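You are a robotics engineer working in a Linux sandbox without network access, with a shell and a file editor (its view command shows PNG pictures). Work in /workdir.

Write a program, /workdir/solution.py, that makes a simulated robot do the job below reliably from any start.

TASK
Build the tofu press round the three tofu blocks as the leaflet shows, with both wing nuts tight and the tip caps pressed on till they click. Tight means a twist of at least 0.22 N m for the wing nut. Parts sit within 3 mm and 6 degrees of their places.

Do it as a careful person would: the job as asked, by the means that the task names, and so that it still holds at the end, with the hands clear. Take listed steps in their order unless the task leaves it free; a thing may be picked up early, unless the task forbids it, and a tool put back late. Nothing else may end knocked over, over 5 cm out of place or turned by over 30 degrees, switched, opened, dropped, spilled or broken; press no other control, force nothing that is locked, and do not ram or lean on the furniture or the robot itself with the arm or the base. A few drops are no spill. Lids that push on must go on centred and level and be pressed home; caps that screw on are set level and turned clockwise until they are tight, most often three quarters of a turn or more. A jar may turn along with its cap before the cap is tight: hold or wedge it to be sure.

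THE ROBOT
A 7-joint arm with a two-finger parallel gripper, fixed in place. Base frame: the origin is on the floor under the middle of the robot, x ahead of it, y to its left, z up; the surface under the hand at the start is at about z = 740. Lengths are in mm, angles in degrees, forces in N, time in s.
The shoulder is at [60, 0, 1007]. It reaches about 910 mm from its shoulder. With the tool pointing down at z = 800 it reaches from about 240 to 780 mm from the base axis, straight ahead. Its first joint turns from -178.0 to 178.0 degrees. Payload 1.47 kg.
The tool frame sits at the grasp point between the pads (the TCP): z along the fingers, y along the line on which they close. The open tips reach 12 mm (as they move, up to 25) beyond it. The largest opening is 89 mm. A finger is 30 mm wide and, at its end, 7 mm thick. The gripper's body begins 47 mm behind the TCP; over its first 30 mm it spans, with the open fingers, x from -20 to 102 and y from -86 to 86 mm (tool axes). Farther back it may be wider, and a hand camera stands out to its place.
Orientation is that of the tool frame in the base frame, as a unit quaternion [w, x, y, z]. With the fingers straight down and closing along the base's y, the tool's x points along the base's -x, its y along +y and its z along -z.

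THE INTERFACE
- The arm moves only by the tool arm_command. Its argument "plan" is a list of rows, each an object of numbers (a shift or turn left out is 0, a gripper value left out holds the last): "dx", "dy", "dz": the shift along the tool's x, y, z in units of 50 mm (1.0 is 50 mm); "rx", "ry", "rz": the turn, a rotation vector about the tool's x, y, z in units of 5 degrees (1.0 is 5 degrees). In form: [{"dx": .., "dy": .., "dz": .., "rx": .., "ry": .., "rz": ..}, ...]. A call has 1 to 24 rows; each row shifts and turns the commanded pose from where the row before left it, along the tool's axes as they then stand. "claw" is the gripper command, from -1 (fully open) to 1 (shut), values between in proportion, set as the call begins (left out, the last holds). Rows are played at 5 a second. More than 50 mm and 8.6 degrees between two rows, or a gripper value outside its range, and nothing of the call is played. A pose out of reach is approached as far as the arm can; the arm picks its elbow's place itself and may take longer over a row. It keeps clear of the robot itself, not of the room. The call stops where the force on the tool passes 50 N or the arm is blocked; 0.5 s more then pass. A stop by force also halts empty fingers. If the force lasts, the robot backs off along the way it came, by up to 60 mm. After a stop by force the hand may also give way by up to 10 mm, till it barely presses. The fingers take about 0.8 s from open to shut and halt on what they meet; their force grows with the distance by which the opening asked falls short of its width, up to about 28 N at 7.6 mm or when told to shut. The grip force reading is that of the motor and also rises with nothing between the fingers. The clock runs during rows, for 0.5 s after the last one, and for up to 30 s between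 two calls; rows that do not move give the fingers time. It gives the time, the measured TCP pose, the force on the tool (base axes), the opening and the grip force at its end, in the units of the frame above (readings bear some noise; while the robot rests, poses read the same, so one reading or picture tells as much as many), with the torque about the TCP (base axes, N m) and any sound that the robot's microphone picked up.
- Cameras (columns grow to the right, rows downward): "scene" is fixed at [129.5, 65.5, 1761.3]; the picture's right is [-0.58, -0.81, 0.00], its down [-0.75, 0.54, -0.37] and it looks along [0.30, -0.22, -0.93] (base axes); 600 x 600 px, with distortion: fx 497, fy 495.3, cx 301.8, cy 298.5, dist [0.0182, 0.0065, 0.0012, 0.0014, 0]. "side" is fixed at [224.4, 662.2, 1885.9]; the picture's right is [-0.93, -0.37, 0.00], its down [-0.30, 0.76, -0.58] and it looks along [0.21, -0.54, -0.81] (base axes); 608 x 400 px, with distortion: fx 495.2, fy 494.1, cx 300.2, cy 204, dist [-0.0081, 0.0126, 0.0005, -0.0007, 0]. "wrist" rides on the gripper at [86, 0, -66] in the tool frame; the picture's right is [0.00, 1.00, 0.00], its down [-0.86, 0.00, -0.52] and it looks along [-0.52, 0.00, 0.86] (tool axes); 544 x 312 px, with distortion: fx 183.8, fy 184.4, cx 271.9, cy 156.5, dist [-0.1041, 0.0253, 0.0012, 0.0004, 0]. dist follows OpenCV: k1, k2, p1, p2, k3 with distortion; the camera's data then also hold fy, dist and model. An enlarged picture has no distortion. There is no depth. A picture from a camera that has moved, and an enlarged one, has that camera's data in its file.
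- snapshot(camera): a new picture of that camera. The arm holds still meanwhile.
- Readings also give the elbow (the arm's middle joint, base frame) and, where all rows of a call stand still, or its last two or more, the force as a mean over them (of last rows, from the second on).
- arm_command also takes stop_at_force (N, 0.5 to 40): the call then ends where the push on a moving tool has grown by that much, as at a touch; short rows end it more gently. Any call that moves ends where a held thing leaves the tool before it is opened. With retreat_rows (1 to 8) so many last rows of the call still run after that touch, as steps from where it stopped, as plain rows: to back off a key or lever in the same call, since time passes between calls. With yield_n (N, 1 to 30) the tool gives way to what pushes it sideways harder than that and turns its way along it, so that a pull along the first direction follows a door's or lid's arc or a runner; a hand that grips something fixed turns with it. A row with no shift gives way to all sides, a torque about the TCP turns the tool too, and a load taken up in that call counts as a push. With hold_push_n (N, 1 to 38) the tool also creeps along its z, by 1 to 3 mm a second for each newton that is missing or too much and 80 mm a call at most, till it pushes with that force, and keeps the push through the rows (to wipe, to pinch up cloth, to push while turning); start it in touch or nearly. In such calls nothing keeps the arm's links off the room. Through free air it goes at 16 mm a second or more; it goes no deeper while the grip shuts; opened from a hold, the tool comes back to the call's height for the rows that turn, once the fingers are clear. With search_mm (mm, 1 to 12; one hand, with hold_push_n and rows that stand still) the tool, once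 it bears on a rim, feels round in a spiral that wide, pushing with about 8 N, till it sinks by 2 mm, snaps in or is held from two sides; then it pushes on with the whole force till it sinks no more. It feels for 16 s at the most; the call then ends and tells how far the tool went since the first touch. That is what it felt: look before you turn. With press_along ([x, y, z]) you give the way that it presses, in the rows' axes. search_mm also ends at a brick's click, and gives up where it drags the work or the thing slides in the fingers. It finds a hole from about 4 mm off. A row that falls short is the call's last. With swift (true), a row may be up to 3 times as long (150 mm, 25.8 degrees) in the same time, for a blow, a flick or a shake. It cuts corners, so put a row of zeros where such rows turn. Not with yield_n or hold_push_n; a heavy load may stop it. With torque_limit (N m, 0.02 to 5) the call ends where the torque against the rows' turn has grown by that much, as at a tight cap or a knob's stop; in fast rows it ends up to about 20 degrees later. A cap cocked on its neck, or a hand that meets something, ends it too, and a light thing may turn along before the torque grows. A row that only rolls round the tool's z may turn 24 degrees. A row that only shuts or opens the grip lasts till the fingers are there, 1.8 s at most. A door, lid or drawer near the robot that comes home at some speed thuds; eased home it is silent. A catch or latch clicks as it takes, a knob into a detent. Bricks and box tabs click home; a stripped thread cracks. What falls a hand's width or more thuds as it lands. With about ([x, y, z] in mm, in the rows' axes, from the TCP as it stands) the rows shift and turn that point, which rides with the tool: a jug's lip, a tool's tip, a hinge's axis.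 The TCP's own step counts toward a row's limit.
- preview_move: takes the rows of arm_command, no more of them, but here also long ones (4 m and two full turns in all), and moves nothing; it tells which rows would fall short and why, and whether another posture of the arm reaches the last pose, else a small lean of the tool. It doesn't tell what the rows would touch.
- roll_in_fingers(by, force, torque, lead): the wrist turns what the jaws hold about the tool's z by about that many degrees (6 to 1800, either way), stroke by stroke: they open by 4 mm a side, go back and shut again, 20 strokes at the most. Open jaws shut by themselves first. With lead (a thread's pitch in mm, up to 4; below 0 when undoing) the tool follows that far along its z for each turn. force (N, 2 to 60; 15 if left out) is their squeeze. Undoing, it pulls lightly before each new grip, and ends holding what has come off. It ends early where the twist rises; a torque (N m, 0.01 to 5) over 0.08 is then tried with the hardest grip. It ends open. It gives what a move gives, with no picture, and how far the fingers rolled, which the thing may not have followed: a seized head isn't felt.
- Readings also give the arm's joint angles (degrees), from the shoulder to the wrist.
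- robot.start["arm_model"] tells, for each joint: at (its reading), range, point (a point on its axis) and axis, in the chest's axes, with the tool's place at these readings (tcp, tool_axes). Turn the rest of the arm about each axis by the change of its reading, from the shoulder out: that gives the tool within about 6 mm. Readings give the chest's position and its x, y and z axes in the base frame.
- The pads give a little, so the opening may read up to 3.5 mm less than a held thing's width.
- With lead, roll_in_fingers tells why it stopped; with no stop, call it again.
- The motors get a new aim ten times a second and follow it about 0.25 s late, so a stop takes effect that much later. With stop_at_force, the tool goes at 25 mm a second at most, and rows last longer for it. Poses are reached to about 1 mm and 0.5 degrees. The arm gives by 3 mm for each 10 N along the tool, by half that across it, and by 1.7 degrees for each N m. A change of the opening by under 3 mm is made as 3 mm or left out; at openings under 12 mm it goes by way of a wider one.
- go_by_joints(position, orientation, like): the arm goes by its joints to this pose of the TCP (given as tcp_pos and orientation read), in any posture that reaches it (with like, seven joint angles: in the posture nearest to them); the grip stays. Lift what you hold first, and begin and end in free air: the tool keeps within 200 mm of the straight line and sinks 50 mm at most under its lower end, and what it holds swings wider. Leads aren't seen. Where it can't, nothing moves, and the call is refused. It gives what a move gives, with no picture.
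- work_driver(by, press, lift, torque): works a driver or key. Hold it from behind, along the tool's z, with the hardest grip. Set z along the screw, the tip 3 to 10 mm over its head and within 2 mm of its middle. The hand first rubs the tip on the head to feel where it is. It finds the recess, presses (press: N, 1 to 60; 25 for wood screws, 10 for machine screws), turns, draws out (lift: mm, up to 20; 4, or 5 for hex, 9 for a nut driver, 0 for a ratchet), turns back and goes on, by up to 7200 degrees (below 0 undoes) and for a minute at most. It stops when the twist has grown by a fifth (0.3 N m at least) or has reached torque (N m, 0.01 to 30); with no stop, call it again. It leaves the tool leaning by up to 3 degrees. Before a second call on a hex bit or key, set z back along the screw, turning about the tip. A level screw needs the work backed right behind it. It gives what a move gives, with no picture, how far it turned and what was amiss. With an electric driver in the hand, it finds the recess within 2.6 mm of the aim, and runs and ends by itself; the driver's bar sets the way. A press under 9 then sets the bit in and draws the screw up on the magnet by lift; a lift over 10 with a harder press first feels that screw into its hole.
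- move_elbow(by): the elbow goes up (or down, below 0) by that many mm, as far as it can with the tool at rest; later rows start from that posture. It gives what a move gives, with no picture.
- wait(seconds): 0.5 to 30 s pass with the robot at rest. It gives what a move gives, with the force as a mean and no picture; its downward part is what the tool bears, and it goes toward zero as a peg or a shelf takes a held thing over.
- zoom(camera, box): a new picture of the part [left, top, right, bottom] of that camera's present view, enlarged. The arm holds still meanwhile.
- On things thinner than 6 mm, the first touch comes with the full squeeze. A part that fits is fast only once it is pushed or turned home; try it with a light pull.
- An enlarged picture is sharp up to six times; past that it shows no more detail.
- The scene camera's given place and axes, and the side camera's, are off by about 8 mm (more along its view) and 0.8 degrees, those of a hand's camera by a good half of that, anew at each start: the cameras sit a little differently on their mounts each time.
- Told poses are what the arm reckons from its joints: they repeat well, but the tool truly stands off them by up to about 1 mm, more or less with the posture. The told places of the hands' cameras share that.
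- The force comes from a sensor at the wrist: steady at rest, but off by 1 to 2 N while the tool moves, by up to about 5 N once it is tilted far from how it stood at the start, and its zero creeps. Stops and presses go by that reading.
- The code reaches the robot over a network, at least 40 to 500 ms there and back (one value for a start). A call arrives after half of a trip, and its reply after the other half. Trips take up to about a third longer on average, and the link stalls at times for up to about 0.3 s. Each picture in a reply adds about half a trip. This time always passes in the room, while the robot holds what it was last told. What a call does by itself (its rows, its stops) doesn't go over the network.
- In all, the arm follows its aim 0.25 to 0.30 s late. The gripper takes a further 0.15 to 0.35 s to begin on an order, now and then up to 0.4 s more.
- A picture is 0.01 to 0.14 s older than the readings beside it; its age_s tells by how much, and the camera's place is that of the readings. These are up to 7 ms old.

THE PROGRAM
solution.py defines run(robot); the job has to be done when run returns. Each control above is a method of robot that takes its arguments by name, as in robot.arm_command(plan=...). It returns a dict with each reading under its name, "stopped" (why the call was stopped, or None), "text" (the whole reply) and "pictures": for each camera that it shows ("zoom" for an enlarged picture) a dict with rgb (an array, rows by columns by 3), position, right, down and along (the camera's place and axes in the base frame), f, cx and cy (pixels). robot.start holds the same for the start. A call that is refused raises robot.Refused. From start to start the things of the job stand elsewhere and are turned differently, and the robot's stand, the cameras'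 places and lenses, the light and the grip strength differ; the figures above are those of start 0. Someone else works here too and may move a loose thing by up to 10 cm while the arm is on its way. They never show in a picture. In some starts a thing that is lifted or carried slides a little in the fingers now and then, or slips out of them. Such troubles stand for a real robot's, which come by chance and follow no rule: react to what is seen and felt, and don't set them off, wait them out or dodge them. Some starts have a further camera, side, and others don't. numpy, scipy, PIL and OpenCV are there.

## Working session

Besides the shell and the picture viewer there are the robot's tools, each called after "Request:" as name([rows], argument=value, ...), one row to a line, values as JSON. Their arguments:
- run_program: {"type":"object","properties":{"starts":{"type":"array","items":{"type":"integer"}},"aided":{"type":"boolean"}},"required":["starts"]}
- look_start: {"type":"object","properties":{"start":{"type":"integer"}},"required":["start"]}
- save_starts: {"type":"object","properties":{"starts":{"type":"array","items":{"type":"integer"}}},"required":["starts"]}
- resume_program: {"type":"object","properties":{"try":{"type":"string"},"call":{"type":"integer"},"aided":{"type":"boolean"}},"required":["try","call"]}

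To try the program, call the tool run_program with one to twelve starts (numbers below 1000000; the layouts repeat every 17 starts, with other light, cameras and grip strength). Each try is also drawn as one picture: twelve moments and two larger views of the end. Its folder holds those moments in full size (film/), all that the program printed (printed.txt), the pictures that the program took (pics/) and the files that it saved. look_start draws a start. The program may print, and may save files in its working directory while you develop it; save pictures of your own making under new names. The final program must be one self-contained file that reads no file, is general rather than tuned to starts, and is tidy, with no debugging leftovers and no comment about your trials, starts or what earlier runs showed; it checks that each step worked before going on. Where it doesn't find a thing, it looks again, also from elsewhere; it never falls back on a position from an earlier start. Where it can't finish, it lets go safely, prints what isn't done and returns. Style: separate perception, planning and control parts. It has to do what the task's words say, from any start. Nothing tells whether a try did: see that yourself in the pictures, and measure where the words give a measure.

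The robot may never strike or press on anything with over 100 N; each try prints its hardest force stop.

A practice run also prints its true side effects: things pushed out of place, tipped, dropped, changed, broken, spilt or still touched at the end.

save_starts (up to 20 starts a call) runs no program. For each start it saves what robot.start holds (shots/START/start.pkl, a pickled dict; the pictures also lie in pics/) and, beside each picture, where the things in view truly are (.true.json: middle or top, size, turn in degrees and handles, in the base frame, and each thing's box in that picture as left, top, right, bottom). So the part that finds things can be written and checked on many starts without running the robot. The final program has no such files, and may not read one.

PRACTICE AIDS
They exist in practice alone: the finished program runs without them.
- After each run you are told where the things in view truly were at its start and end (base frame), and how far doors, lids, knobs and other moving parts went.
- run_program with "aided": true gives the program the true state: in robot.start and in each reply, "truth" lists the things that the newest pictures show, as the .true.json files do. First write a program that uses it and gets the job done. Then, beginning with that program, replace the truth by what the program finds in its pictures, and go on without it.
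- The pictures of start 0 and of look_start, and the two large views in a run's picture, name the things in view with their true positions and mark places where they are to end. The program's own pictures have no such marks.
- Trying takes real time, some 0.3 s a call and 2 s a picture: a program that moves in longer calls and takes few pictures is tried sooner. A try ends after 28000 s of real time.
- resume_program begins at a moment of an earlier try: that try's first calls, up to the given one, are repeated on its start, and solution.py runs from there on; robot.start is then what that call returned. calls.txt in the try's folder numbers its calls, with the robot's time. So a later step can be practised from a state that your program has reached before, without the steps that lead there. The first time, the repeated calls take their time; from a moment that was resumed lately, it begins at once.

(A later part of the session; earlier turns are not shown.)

View /tmp/m.png

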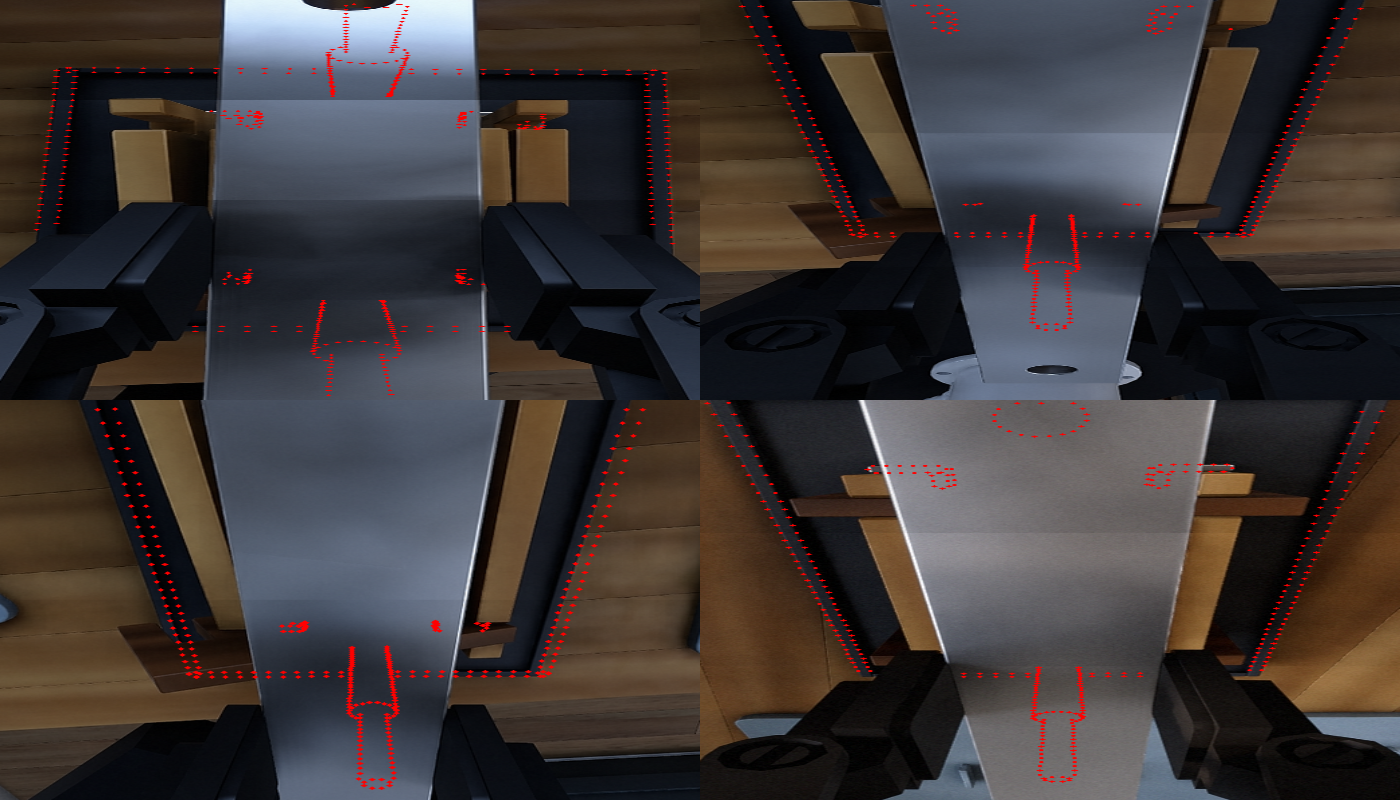

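Request:
run_program(starts=[130,131,132,133,134,135])

```text
start 130: the program ran to its end; ended at 1700 s after 985 calls; force stops 0; side effects: none; picture: runs/029_start130/film.png
truly, at the start (base frame, mm): tofu press base middle [491.0, -17.0, 815.0], turned -164.0 degrees; drain plate middle [496.0, -208.0, 755.0], turned -153.0 degrees; tofu block middle [642.0, -220.0, 761.0], turned -178.0 degrees; tofu block middle [715.0, -332.0, 761.0], turned 0.0 degrees; tofu block middle [687.0, -448.0, 761.0], turned -54.0 degrees; long wall middle [513.0, 261.0, 780.0], turned -94.0 degrees; short wall middle [394.0, 268.0, 780.0], turned -94.0 degrees; long wall middle [573.0, 257.0, 780.0], turned -94.0 degrees; short wall middle [453.0, 265.0, 780.0], turned -94.0 degrees; press block middle [450.0, -464.0, 762.0], turned -31.0 degrees; cross bar middle [360.0, 301.0, 762.0], turned 86.0 degrees; nylon washer middle [382.0, -318.0, 754.0], turned 106.0 degrees; nylon washer middle [348.0, -261.0, 754.0], turned -146.0 degrees; wing nut middle [437.0, -368.0, 760.0], turned -154.0 degrees; tip cap middle [296.0, -412.0, 758.0], turned -27.0 degrees; wing nut middle [490.0, -296.0, 760.0], turned -20.0 degrees
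truly, at the end (base frame, mm): tofu press base middle [491.0, -17.0, 815.0], turned -164.0 degrees; drain plate middle [492.0, -17.0, 761.0], turned -164.0 degrees; tofu block middle [492.0, -17.0, 787.0], turned -163.0 degrees; tofu block middle [460.0, -26.0, 787.0], turned -164.0 degrees; tofu block middle [525.0, -7.0, 787.0], turned 16.0 degrees; long wall middle [501.0, -49.0, 786.0], turned -164.0 degrees; short wall middle [436.0, -33.0, 786.0], turned 106.0 degrees; long wall middle [482.0, 16.0, 786.0], turned -163.0 degrees; short wall middle [547.0, 0.0, 786.0], turned 106.0 degrees; press block middle [491.0, -16.0, 824.0], turned 16.0 degrees; cross bar middle [492.0, -17.0, 846.0], turned 16.0 degrees; nylon washer middle [585.0, 12.0, 856.0], turned 167.0 degrees; nylon washer middle [398.0, -44.0, 856.0], turned -135.0 degrees; wing nut middle [585.0, 11.0, 870.0], turned -97.0 degrees; tip cap middle [397.0, -44.0, 890.0], turned 15.0 degrees; wing nut middle [397.0, -44.0, 870.0], turned 80.0 degrees
The press is built: both wing nuts are tight and both caps have clicked on.
real 1909 cpu 113 calls 985 MB 450

start 131: the program ran to its end; ended at 1690 s after 1099 calls; force stops 0; side effects: none; picture: runs/029_start131/film.png
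truly, at the start (base frame, mm): tofu press base middle [470.0, -41.0, 815.0], turned -178.0 degrees; drain plate middle [488.0, -255.0, 755.0], turned -90.0 degrees; tofu block middle [691.0, -253.0, 761.0], turned 71.0 degrees; tofu block middle [760.0, -347.0, 761.0], turned 63.0 degrees; tofu block middle [663.0, -344.0, 761.0], turned 143.0 degrees; long wall middle [517.0, 224.0, 780.0], turned -83.0 degrees; short wall middle [398.0, 209.0, 780.0], turned -83.0 degrees; long wall middle [577.0, 232.0, 780.0], turned -83.0 degrees; short wall middle [458.0, 217.0, 780.0], turned -83.0 degrees; press block middle [488.0, -378.0, 766.0], turned 0.0 degrees; cross bar middle [327.0, 240.0, 764.0], turned 91.0 degrees; nylon washer middle [392.0, -207.0, 754.0], turned 6.0 degrees; nylon washer middle [400.0, -300.0, 754.0], turned -5.0 degrees; wing nut middle [465.0, -450.0, 749.0], turned 176.0 degrees; tip cap middle [368.0, -400.0, 758.0], turned -124.0 degrees; wing nut middle [334.0, -246.0, 760.0], turned 151.0 degrees
truly, at the end (base frame, mm): tofu press base middle [469.0, -41.0, 815.0], turned -178.0 degrees; drain plate middle [470.0, -40.0, 761.0], turned 1.0 degrees; tofu block middle [470.0, -40.0, 787.0], turned -179.0 degrees; tofu block middle [503.0, -40.0, 787.0], turned -178.0 degrees; tofu block middle [437.0, -42.0, 787.0], turned -179.0 degrees; long wall middle [471.0, -75.0, 786.0], turned -178.0 degrees; short wall middle [412.0, -42.0, 786.0], turned 91.0 degrees; long wall middle [469.0, -7.0, 786.0], turned -178.0 degrees; short wall middle [528.0, -39.0, 786.0], turned 92.0 degrees; press block middle [470.0, -41.0, 824.0], turned 2.0 degrees; cross bar middle [470.0, -40.0, 846.0], turned 1.0 degrees; nylon washer middle [372.0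, -43.0, 856.0], turned 30.0 degrees; nylon washer middle [568.0, -38.0, 856.0], turned 33.0 degrees; wing nut middle [567.0, -38.0, 870.0], turned -60.0 degrees; tip cap middle [372.0, -43.0, 890.0], turned -85.0 degrees; wing nut middle [372.0, -43.0, 870.0], turned -115.0 degrees
The press is built: both wing nuts are tight and both caps have clicked on.
real 1955 cpu 126 calls 1099 MB 447

start 132: the program ran to its end; ended at 1601 s after 1051 calls; force stops 0; side effects: none; picture: runs/029_start132/film.png
truly, at the start (base frame, mm): tofu press base middle [393.0, 432.0, 815.0], turned 40.0 degrees; drain plate middle [559.0, 275.0, 755.0], turned -43.0 degrees; tofu block middle [686.0, 366.0, 765.0], turned -109.0 degrees; tofu block middle [795.0, 258.0, 765.0], turned 64.0 degrees; tofu block middle [719.0, 278.0, 771.0], turned 165.0 degrees; long wall middle [209.0, 654.0, 780.0], turned -48.0 degrees; short wall middle [121.0, 573.0, 780.0], turned -48.0 degrees; long wall middle [254.0, 694.0, 780.0], turned -48.0 degrees; short wall middle [165.0, 613.0, 780.0], turned -48.0 degrees; press block middle [683.0, 132.0, 764.0], turned 56.0 degrees; cross bar middle [48.0, 494.0, 751.0], turned 132.0 degrees; nylon washer middle [520.0, 39.0, 751.0], turned 43.0 degrees; nylon washer middle [558.0, 183.0, 754.0], turned 52.0 degrees; wing nut middle [590.0, 71.0, 760.0], turned -132.0 degrees; tip cap middle [432.0, 206.0, 758.0], turned -178.0 degrees; wing nut middle [410.0, 122.0, 749.0], turned -43.0 degrees
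truly, at the end (base frame, mm): tofu press base middle [393.0, 432.0, 815.0], turned 40.0 degrees; drain plate middle [392.0, 431.0, 761.0], turned 40.0 degrees; tofu block middle [367.0, 411.0, 787.0], turned -140.0 degrees; tofu block middle [417.0, 453.0, 787.0], turned -140.0 degrees; tofu block middle [393.0, 433.0, 787.0], turned -140.0 degrees; long wall middle [414.0, 406.0, 786.0], turned -140.0 degrees; short wall middle [348.0, 394.0, 786.0], turned -50.0 degrees; long wall middle [370.0, 458.0, 786.0], turned -140.0 degrees; short wall middle [437.0, 469.0, 786.0], turned -50.0 degrees; press block middle [393.0, 433.0, 824.0], turned 40.0 degrees; cross bar middle [392.0, 432.0, 846.0], turned 40.0 degrees; nylon washer middle [317.0, 369.0, 856.0], turned 68.0 degrees; nylon washer middle [467.0, 495.0, 856.0], turned 85.0 degrees; wing nut middle [467.0, 495.0, 870.0], turned -70.0 degrees; tip cap middle [318.0, 369.0, 890.0], turned -159.0 degrees; wing nut middle [318.0, 369.0, 870.0], turned -113.0 degrees
The press is built: both wing nuts are tight and both caps have clicked on.
real 1830 cpu 122 calls 1051 MB 449

start 133: the program ran to its end; ended at 1728 s after 1184 calls; force stops 0; side effects: none; picture: runs/029_start133/film.png
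truly, at the start (base frame, mm): tofu press base middle [410.0, 260.0, 815.0], turned 39.0 degrees; drain plate middle [596.0, 165.0, 755.0], turned -45.0 degrees; tofu block middle [707.0, 298.0, 755.0], turned -164.0 degrees; tofu block middle [769.0, 230.0, 755.0], turned -154.0 degrees; tofu block middle [833.0, 86.0, 755.0], turned -15.0 degrees; long wall middle [271.0, 565.0, 780.0], turned -30.0 degrees; short wall middle [211.0, 461.0, 780.0], turned -30.0 degrees; long wall middle [301.0, 617.0, 780.0], turned -30.0 degrees; short wall middle [241.0, 513.0, 780.0], turned -30.0 degrees; press block middle [683.0, 78.0, 766.0], turned 45.0 degrees; cross bar middle [181.0, 409.0, 764.0], turned -30.0 degrees; nylon washer middle [533.0, 89.0, 754.0], turned 172.0 degrees; nylon washer middle [459.0, 111.0, 754.0], turned 137.0 degrees; wing nut middle [721.0, 20.0, 754.0], turned 141.0 degrees; tip cap middle [575.0, 60.0, 758.0], turned -81.0 degrees; wing nut middle [646.0, 6.0, 760.0], turned 135.0 degrees
truly, at the end (base frame, mm): tofu press base middle [410.0, 260.0, 815.0], turned 39.0 degrees; drain plate middle [409.0, 260.0, 761.0], turned 39.0 degrees; tofu block middle [410.0, 261.0, 787.0], turned -141.0 degrees; tofu block middle [384.0, 240.0, 787.0], turned -141.0 degrees; tofu block middle [436.0, 281.0, 787.0], turned 38.0 degrees; long wall middle [431.0, 234.0, 786.0], turned -141.0 degrees; short wall middle [365.0, 224.0, 786.0], turned 129.0 degrees; long wall middle [389.0, 287.0, 786.0], turned -141.0 degrees; short wall middle [455.0, 297.0, 786.0], turned 129.0 degrees; press block middle [410.0, 261.0, 824.0], turned 39.0 degrees; cross bar middle [409.0, 261.0, 846.0], turned -141.0 degrees; nylon washer middle [486.0,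 322.0, 856.0], turned -166.0 degrees; nylon washer middle [333.0, 200.0, 856.0], turned 160.0 degrees; wing nut middle [486.0, 322.0, 870.0], turned -151.0 degrees; tip cap middle [333.0, 199.0, 890.0], turned -42.0 degrees; wing nut middle [333.0, 199.0, 870.0], turned 105.0 degrees
The press is built: both wing nuts are tight and both caps have clicked on.
real 1983 cpu 141 calls 1184 MB 696

start 134: the program ran to its end; ended at 1672 s after 988 calls; force stops 0; side effects: none; picture: runs/029_start134/film.png
truly, at the start (base frame, mm): tofu press base middle [485.0, -48.0, 815.0], turned 165.0 degrees; drain plate middle [327.0, -465.0, 751.0], turned 96.0 degrees; tofu block middle [597.0, -226.0, 761.0], turned -12.0 degrees; tofu block middle [585.0, -310.0, 767.0], turned -108.0 degrees; tofu block middle [488.0, -469.0, 761.0], turned -3.0 degrees; long wall middle [480.0, 269.0, 780.0], turned -97.0 degrees; short wall middle [361.0, 284.0, 780.0], turned -97.0 degrees; long wall middle [540.0, 262.0, 780.0], turned -97.0 degrees; short wall middle [420.0, 277.0, 780.0], turned -97.0 degrees; press block middle [414.0, -295.0, 766.0], turned 96.0 degrees; cross bar middle [301.0, 292.0, 764.0], turned -97.0 degrees; nylon washer middle [238.0, -280.0, 751.0], turned 111.0 degrees; nylon washer middle [418.0, -382.0, 754.0], turned 22.0 degrees; wing nut middle [335.0, -330.0, 760.0], turned 79.0 degrees; tip cap middle [317.0, -207.0, 758.0], turned 101.0 degrees; wing nut middle [436.0, -465.0, 750.0], turned 169.0 degrees
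truly, at the end (base frame, mm): tofu press base middle [485.0, -49.0, 815.0], turned 165.0 degrees; drain plate middle [484.0, -49.0, 761.0], turned 165.0 degrees; tofu block middle [485.0, -49.0, 787.0], turned -16.0 degrees; tofu block middle [517.0, -58.0, 787.0], turned -16.0 degrees; tofu block middle [453.0, -40.0, 787.0], turned -16.0 degrees; long wall middle [494.0, -16.0, 786.0], turned 165.0 degrees; short wall middle [541.0, -64.0, 786.0], turned -105.0 degrees; long wall middle [476.0, -81.0, 786.0], turned 165.0 degrees; short wall middle [428.0, -33.0, 786.0], turned -105.0 degrees; press block middle [485.0, -49.0, 824.0], turned 164.0 degrees; cross bar middle [485.0, -49.0, 846.0], turned 165.0 degrees; nylon washer middle [580.0, -75.0, 856.0], turned 103.0 degrees; nylon washer middle [390.0, -22.0, 856.0], turned 56.0 degrees; wing nut middle [579.0, -75.0, 870.0], turned 66.0 degrees; tip cap middle [579.0, -75.0, 890.0], turned 137.0 degrees; wing nut middle [390.0, -23.0, 870.0], turned -101.0 degrees
The press is built: both wing nuts are tight and both caps have clicked on.
real 1833 cpu 97 calls 988 MB 364

start 135: the program ran to its end; ended at 1833 s after 1050 calls; force stops 0; side effects: none; picture: runs/029_start135/film.png
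truly, at the start (base frame, mm): tofu press base middle [381.0, 430.0, 815.0], turned -170.0 degrees; drain plate middle [596.0, 306.0, 755.0], turned -45.0 degrees; tofu block middle [772.0, 450.0, 761.0], turned -41.0 degrees; tofu block middle [631.0, 376.0, 771.0], turned 33.0 degrees; tofu block middle [745.0, 298.0, 771.0], turned 55.0 degrees; long wall middle [241.0, 750.0, 780.0], turned -36.0 degrees; short wall middle [170.0, 653.0, 780.0], turned -36.0 degrees; long wall middle [276.0, 798.0, 780.0], turned -36.0 degrees; short wall middle [206.0, 701.0, 780.0], turned -36.0 degrees; press block middle [649.0, 71.0, 762.0], turned 39.0 degrees; cross bar middle [135.0, 604.0, 764.0], turned -36.0 degrees; nylon washer middle [651.0, 194.0, 754.0], turned 79.0 degrees; nylon washer middle [492.0, 238.0, 754.0], turned 9.0 degrees; wing nut middle [585.0, 119.0, 760.0], turned -82.0 degrees; tip cap middle [704.0, 182.0, 758.0], turned 39.0 degrees; wing nut middle [620.0, 217.0, 760.0], turned -137.0 degrees
truly, at the end (base frame, mm): tofu press base middle [381.0, 430.0, 815.0], turned -170.0 degrees; drain plate middle [380.0, 430.0, 761.0], turned 10.0 degrees; tofu block middle [414.0, 436.0, 787.0], turned -170.0 degrees; tofu block middle [381.0, 429.0, 787.0], turned 10.0 degrees; tofu block middle [348.0, 424.0, 787.0], turned 10.0 degrees; long wall middle [387.0, 396.0, 786.0], turned -170.0 degrees; short wall middle [324.0, 420.0, 786.0], turned -80.0 degrees; long wall middle [375.0, 463.0, 786.0], turned -170.0 degrees; short wall middle [439.0, 440.0, 786.0], turned -80.0 degrees; press block middle [381.0, 430.0, 824.0], turned 10.0 degrees; cross bar middle [380.0, 429.0, 846.0], turned -170.0 degrees; nylon washer middle [478.0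, 447.0, 856.0], turned 138.0 degrees; nylon washer middle [284.0, 412.0, 856.0], turned 39.0 degrees; wing nut middle [284.0, 413.0, 870.0], turned -46.0 degrees; tip cap middle [284.0, 413.0, 890.0], turned 71.0 degrees; wing nut middle [477.0, 447.0, 870.0], turned -43.0 degrees
The press is built: both wing nuts are tight and both caps have clicked on.
real 2007 cpu 120 calls 1050 MB 452
```

```bash
cd /workdir && python tools/sb.py 029; for d in runs/029*; do echo -n "$(basename $d) "; grep ' feel ' $d/log.txt | awk '{for(i=1;i<=NF;i++) if($i=="calls") printf "%s%s ", substr($3,1,2), $(i+1)}'; echo; done; cat tools/tw.sh; bash tools/tw.sh 029; cat tools/tofusize.py | head -20
```

```text
029_130 |X moved@529
029_131 |T moved@184x2 stage@248x2 |B refused@615
029_132 |T stage@206x2
029_133 |T stage@156x2 moved@301x2 stage@364 |L slip@459
029_134 
029_135 |T stage@255 |L stage@349
029_start130 pl1 bl2 bl2 bl2 wa8 wa2 wa2 wa2 bl1 ba2 wa4 wa2 nu1 nu1 ca1 ca1 
029_start131 pl1 bl2 bl2 bl2 wa2 wa8 wa2 wa2 bl1 ba2 wa2 wa2 nu3 nu1 ca1 ca5 
029_start132 pl1 bl2 bl2 bl2 wa2 wa2 wa4 wa4 bl1 ba2 wa2 wa2 nu1 nu1 ca1 ca1 
029_start133 pl1 bl2 bl2 bl2 wa2 wa6 wa7 wa2 bl1 ba8 ba7 wa2 wa2 nu1 nu1 ca1 ca1 
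029_start134 pl1 bl2 bl2 bl2 wa4 wa4 wa2 wa2 bl1 ba2 wa2 wa2 nu1 nu1 ca7 ca7 
029_start135 pl1 bl2 bl2 bl2 wa4 wa8 wa17 wa2 wa2 bl1 ba2 wa2 wa2 nu1 nu1 ca1 ca1 
#!/bin/bash
# torque readings from each torque stop on
for r in /workdir/runs/$1*; do awk '/torque grew/{on=1} /^ tight/{print $2; on=0} on&&/^  #/{match($0,/ T-?[0-9.]+/); t=substr($0,RSTART+2,RLENGTH-2); printf "%s ",t}' $r/log.txt | sed 's/0\././g'; done | cut -c1-200
.2 .23 .26 .29 .29 .32 .29 .34 .3 -.03 -.02 -.02 True
.0 .02 .07 .2 .27 .29 .34 .3 -.01 .0 -.01 True
.18 .21 .24 .25 .29 .3 .31 .29 .34 .31 -.01 .0 .0 True
.19 .24 .26 .28 .31 .28 .34 .31 -.01 -.01 -.01 True
.08 .14 .17 .17 .19 .21 .23 .25 .01 .02 .03 .05 .09 .15 .23 .67 .68 .01 .01 .02 True
.05 .09 .14 .16 .18 .2 .23 .24 .0 .02 .02 .05 .09 .15 .23 .66 .66 .01 .01 .02 True
.16 .19 .23 .25 .26 .29 .31 .32 .34 .32 .36 .34 .03 .03 .03 True
.05 .09 .15 .21 .26 .29 .32 .33 .31 .35 .33 .01 .02 .02 True
.12 .18 .21 .26 .28 .29 .27 .33 .3 -.02 -.01 -.01 True
-.01 .02 .08 .23 .26 .3 .27 .33 .29 .35 .31 .01 .0 -.01 True
.16 .2 .25 .28 .3 .27 .32 .29 .34 .3 -.01 .0 .0 True
.06 .18 .23 .26 .3 .26 .3 .28 .32 .3 .0 -.01 -.01 True
import sys; sys.path.insert(0,'/workdir/tools')
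from dev import *
def size(views,frame,s0=(31,50,42)):
    s=np.array(s0,float)
    def sc(s):
        sh=Shape(3).box(-s/2,s/2,1.7); f=fit_shape(sh,frame,views,(2.5,1.5,1,0.6,0.4),(frame,stiffness(5,(0.1,0.1,5)))); return f.edges
    best=sc(s)
    for step in (2,1,0.5,0.25):
        for _ in range(4):
            c=[s+step*d*e for e in np.eye(3) for d in (-1,1)]; v=[sc(x) for x in c]
            if max(v)<=best: break
            best,s=max(v),c[int(np.argmax(v))]
    return s,round(best,2)
if __name__=='__main__':
  for d in sys.argv[1:]:
    for r in records('runs/'+d):
        if r['tag'] in('inspect','examine') and r['kind']=='tofu block' and len(r['views'])>=2:
            print(d,r['tag'],r['call'],*size([unpack(v) for v in r['views'][-2:]],r['frame']))
```

View /workdir/runs/029_start133/film.png

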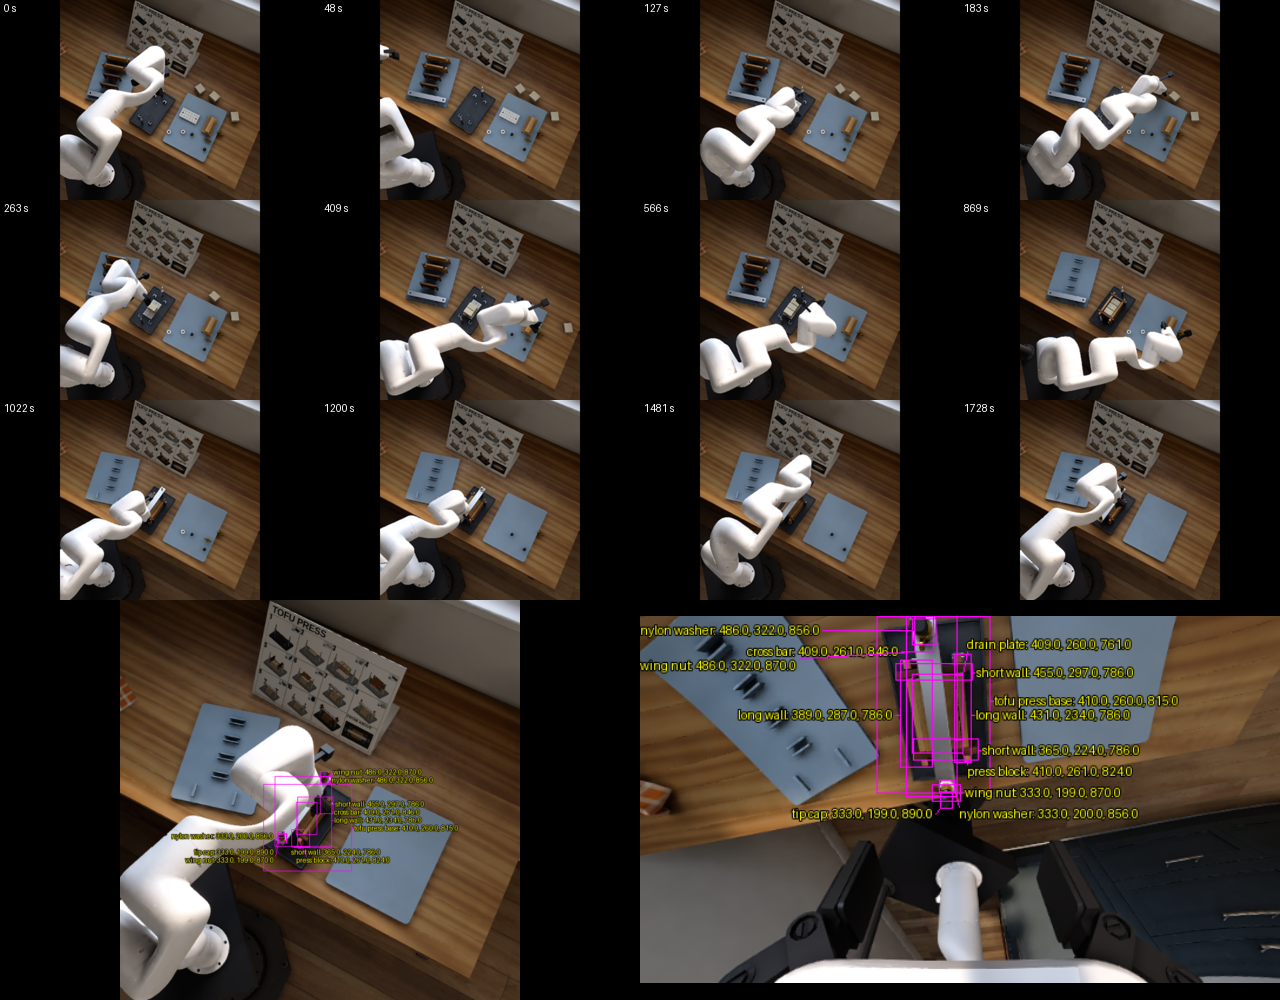

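```bash
cd /workdir && n=$(grep -n '^ tight' runs/029_start132/log.txt | head -1 | cut -d: -f1); sed -n "$((n-30)),$((n+6))p" runs/029_start132/log.txt | cut -c1-230; echo; n=$(grep -n '^ tight' runs/029_start131/log.txt | head -1 | cut -d: -f1); sed -n "$((n-16)),$((n))p" runs/029_start131/log.txt | cut -c1-200; bash tools/tw.sh 028; bash tools/tw.sh 025;  bash tools/tw.sh 023;  bash tools/tw.sh 021
```

```text
  #775 arm24 {'torque_limit': 0.12} t1120 [317.3,367.6,901.2] F[-0.2,-0.6,0.6] T0.05 w13.1 g0.5  
  #776 arm18 {'torque_limit': 0.12} t1124 [318.2,367.9,900.5] F[0.71,0.61,0.74] T0.04 w13.1 g1.1  
  #777 arm6  t1126 [317.7,367.3,909.4] F[0.1,-0.7,0.61] T0.01 w12.7 g0.1  
  #778 arm10  t1128 [317.7,367.7,909.3] F[0.21,-0.69,0.44] T0.03 w12.7 g0.1  
  #779 arm5 {'stop_at_force': 4} t1130 [317.9,367.8,900.3] F[0.32,-0.61,0.54] T0.01 w12.7 g0.0  
  #780 arm24 {'torque_limit': 0.12} t1136 [317.6,367.9,900.2] F[0.0,-0.7,0.3] T0.05 w13.7 g1.2  
  #781 arm18 {'torque_limit': 0.12} t1140 [318.0,368.1,900.0] F[1.51,0.8,0.22] T0.04 w13.1 g0.4  
  #782 arm6  t1142 [317.7,367.4,909.3] F[0.13,-0.76,0.36] T0.02 w12.7 g0.1  
  #783 arm10  t1144 [317.8,367.8,909.4] F[0.08,-0.62,0.35] T0.01 w12.7 g0.1  
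  #784 arm5 {'stop_at_force': 4} t1146 [317.7,367.6,900.2] F[0.27,-0.63,0.42] T0.03 w12.7 g0.0  
  #785 arm24 {'torque_limit': 0.12} t1150 [317.8,367.7,900.3] F[0.1,-0.5,0.4] T0.08 w14.4 g2.4 STOP stopped in row 17: the torque grew by the amount asked; the commanded pose is now the measured one 
  #786 arm3  t1152 [317.8,367.7,900.3] F[0.19,-0.44,0.36] T0.14 w14.8 g3.8  
  #787 arm3  t1153 [317.8,367.8,900.3] F[0.24,-0.61,0.43] T0.17 w15.2 g4.3  
  #788 arm3  t1154 [317.8,367.8,900.3] F[0.19,-0.59,0.34] T0.17 w15.2 g4.2  
  #789 arm3  t1155 [317.8,367.9,900.3] F[0.27,-0.6,0.33] T0.19 w15.6 g4.5  
  #790 arm3  t1156 [317.8,367.9,900.3] F[0.23,-0.58,0.4] T0.21 w16.0 g5.1  
  #791 arm3  t1158 [317.8,368.0,900.3] F[0.34,-0.63,0.4] T0.23 w16.0 g5.7  
  #792 arm3  t1159 [317.8,368.0,900.3] F[0.23,-0.73,0.46] T0.25 w16.3 g6.2  
  #793 arm3  t1161 [317.9,368.0,900.3] F[0.3,-0.82,0.43] T0.01 w16.0 g0.0 STOP stopped in row 3: the held thing left the tool; the commanded pose is now the measured one 
  #794 arm3  t1162 [317.8,368.0,900.3] F[0.08,-0.64,0.48] T0.02 w12.7 g0.0  
  #795 arm3  t1163 [317.8,368.0,900.3] F[0.03,-0.66,0.4] T0.03 w12.7 g0.0  
  #796 arm3  t1165 [317.8,368.0,900.3] F[-0.08,-0.72,0.4] T0.05 w13.7 g1.1  
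  #797 arm3  t1166 [317.8,368.0,900.3] F[0.06,-0.68,0.22] T0.09 w14.4 g2.7  
  #798 arm3  t1167 [317.8,368.1,900.3] F[0.21,-0.65,0.29] T0.15 w15.2 g4.1  
  #799 arm3  t1168 [317.8,368.1,900.3] F[0.32,-0.77,0.22] T0.23 w16.0 g5.1  
  #800 arm3  t1170 [317.8,368.2,900.4] F[0.62,-1.09,0.39] T0.67 w14.4 g20.8  
  #801 wai  t1172 [317.8,368.2,900.4] F[0.6,-1.07,0.64] T0.68 w14.4 g20.3  
  #802 arm6  t1173 [317.9,367.9,908.5] F[0.1,-0.8,0.2] T0.01 w22.4 g0.0 STOP stopped in row 5: the held thing left the tool; the commanded pose is now the measured one 
  #803 arm4  t1174 [317.8,368.1,909.2] F[0.12,-0.64,0.49] T0.01 w12.0 g0.0  
  #804 arm4  t1176 [317.5,368.2,939.4] F[0.03,-0.66,0.39] T0.02 w12.0 g0.1  
 tight True
  #805 go_  t1178 [302.7,268.7,938.4] F[0.0,-0.5,0.6] T0.01 w12.0 g0.1  
  #806 arm1 {'claw': -1.0} t1179 [302.6,268.6,938.3] F[0.16,-0.71,0.49] T0.03 w88.7 g0.0  
  #807 wai  t1180 [302.6,268.6,938.3] F[0.17,-0.68,0.47] T0.02 w88.7 g0.1  
  #809 go_  t1183 [250.3,367.8,971.6] F[0.0,-0.6,0.3] T0.06 w88.7 g0.1  
  #810 wai  t1184 [250.6,367.5,971.3] F[0.22,-0.63,0.23] T0.05 w88.7 g0.1  
 examine wing nut 0.67 d[-0.08 -0.55 -0.25] a0.5

  #830 arm6  t1214 [371.6,-43.2,909.3] F[-0.84,-0.47,-1.49] T-0.01 w12.5 g0.1  
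  #831 arm10  t1216 [371.3,-43.2,909.3] F[-0.45,-0.29,-1.44] T0.0 w12.5 g0.0  
  #832 arm5 {'stop_at_force': 4} t1218 [371.1,-42.5,900.8] F[-0.33,-0.46,-1.28] T0.0 w12.5 g0.0  
  #833 arm24 {'torque_limit': 0.12} t1220 [371.4,-42.6,900.6] F[-0.2,-0.6,-1.4] T0.18 w10.1 g5.8 STOP stopped in row 7: the torque grew by the amount asked; the commanded pose is now the measured one 
  #834 arm3  t1221 [371.4,-42.6,900.6] F[-0.12,-0.71,-1.16] T0.21 w10.3 g7.5  
  #835 arm3  t1222 [371.5,-42.5,900.6] F[-0.2,-0.74,-1.39] T0.24 w10.8 g7.4  
  #836 arm3  t1224 [371.5,-42.5,900.6] F[-0.32,-0.4,-1.32] T0.25 w10.8 g8.2  
  #837 arm3  t1225 [371.5,-42.5,900.6] F[-0.72,-0.63,-1.17] T0.29 w11.3 g8.8  
  #838 arm3  t1226 [371.5,-42.4,900.7] F[-0.44,-0.61,-1.32] T0.3 w11.3 g9.9  
  #839 arm3  t1227 [371.6,-42.4,900.7] F[-0.3,-0.9,-1.21] T0.31 w11.5 g9.8  
  #840 wai  t1228 [371.6,-42.4,900.7] F[-0.25,-0.74,-1.2] T0.29 w11.5 g10.8  
  #841 arm3  t1230 [371.6,-42.4,900.7] F[-0.17,-0.94,-1.13] T0.34 w12.0 g11.1  
  #842 wai  t1231 [371.6,-42.3,900.7] F[-0.14,-0.75,-1.12] T0.31 w12.0 g10.9  
  #843 arm6  t1232 [371.6,-42.6,908.1] F[-0.5,-0.5,-1.4] T-0.01 w12.5 g0.1 STOP stopped in row 4: the held thing left the tool; the commanded pose is now the measured one 
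  #844 arm4  t1234 [371.4,-42.4,909.6] F[-0.48,-0.5,-1.3] T0.0 w12.5 g0.1  
  #845 arm4  t1235 [371.1,-42.8,939.1] F[-0.66,-0.63,-1.27] T0.0 w12.5 g0.0  
 tight True
.11 -.03 -.03 -.02 .0 .28 .32 .3 -.02 -.02 True
.21 -.01 -.02 .02 .06 .26 .32 .29 -.03 -.03 True
.01 .01 .01 .01 .0 .03 .08 .01 .07 .01 .08 .0 .01 .56 .54 .01 .01 True
.0 .01 .01 .01 .01 .01 .03 .01 .01 .01 .06 .11 .01 .04 .51 .05 .53 .1 .01 .58 .13 .58 .53 .0 .01 True
.03 .01 .01 .01 .0 .02 .0 .01 .01 -.01 .0 .04 .09 .53 .73 -.01 .0 True
-.01 .0 .0 .0 .32 .31 -.01 .0 True
.1 .13 .16 .18 .19 .21 .23 .0 .0 .03 .06 .14 .2 .64 .05 .1 .17 .63 .64 .0 .0 True
False
False
False
False
False
False
False
False
False
False
-.01 .03 .08 .12 .18 .19 .21 .22 -.01 .0 .03 .07 .15 .21 .63 .62 -.02 -.01 True
-.02 .02 .07 .21 .26 .29 .26 .3 .28 -.03 -.03 True
.18 .2 .21 .25 .28 .26 .3 .28 -.03 -.03 True
.04 .26 .29 .3 .32 .3 .36 .34 .01 .01 True
.02 .04 .09 .22 .26 .29 .31 .34 .31 .36 .33 .01 .01 True
.01 -.01 -.02 -.02 .02 .45 .01 -.02 -.03 .05 .51 .5 -.01 -.02 True
.19 -.03 -.03 -.04 -.04 .0 -.03 -.03 .0 -.04 .41 -.02 -.05 .46 .48 -.04 -.03 True
.17 .23 .28 .29 .32 .29 .33 .31 .35 .33 .02 .01 True
.2 .23 .26 .3 .3 .32 .29 .34 .31 .0 .0 True
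.22 .26 .28 .32 .28 .33 .3 .34 .31 .0 -.01 True
.05 .02 .02 .01 .01 .01 .01 .04 .1 .02 .02 .0 .0 .0 .04 .0 .01 .01 .01 .05 .9 .5 .0 .01 True
.2 .23 .24 .29 .3 .31 .29 .33 .3 .37 .33 .01 .01 True
.02 .02 .01 .01 .01 .01 .04 .44 .1 .08 .54 .01 .01 .02 .02 .03 .06 .83 .02 .04 .85 .84 .01 .01 True
.07 .01 .01 .01 .01 .0 .01 .03 .45 .06 .01 .56 .0 .02 .01 .01 .02 .05 .0 .01 .01 .61 .55 .01 .0 True
.0 -.01 .0 .0 .0 -.01 .02 .08 .28 .33 .3 .0 -.02 True
.0 .0 .0 .0 .0 .0 .04 .32 .32 .01 .01 True
False
.01 .06 .1 .12 .15 .15 .17 .2 .22 -.03 -.01 .02 .07 .12 .19 .57 .57 -.04 -.02 True
False
False
False
False
-.01 .04 .07 .14 .17 .18 .2 -.02 -.03 .02 .05 .1 .18 .56 .56 -.03 -.02 True
.24 -.01 .01 .0 -.01 .0 .28 .29 .29 .29 .38 .38 .0 .0 True
.04 .01 .01 .01 .01 .01 .0 -.01 .28 .37 .38 .0 .0 True
-.09 .08 .08 .28 .3 .0 -.01 True
-.07 .2 .1 .27 .21 .22 .36 .02 .02 True
-.15 .14 .22 .24 .28 .27 .28 .27 .09 .05 .05 .04 .04 .01 -.06 -.05 -.1 -.19 -.22 -.19 -.26 -.28 .03 .02 .02 .01 .01 .02 .03 .03 .06 -.01 -.01 False
False
False
-.17 .08 .19 .24 .26 .26 .28 .33 -.02 -.02 True
-.03 .02 .1 .05 .24 .24 .22 .19 .25 .25 .25 .33 -.01 -.02 True
-.1 .09 .09 .25 .16 .31 .01 .01 True
-.1 .06 .09 .12 .21 .19 .27 .27 .27 .33 .0 .0 True
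-.08 .1 .07 .07 .19 .21 .25 .28 .23 .29 .15 .12 .11 .02 .07 .04 -.01 -.03 -.06 -.13 -.18 -.19 -.3 -.27 -.02 .01 .02 .02 .04 .03 .04 -.01 .0 False
False
False
-.13 .1 .12 .17 .19 .25 .23 .22 .24 .14 .14 .09 -.01 -.09 .0 -.13 -.07 -.19 -.24 -.19 -.05 .01 .03 .02 .03 .01 .03 .03 .02 .03 .04 .0 -.01 False
False
False
```

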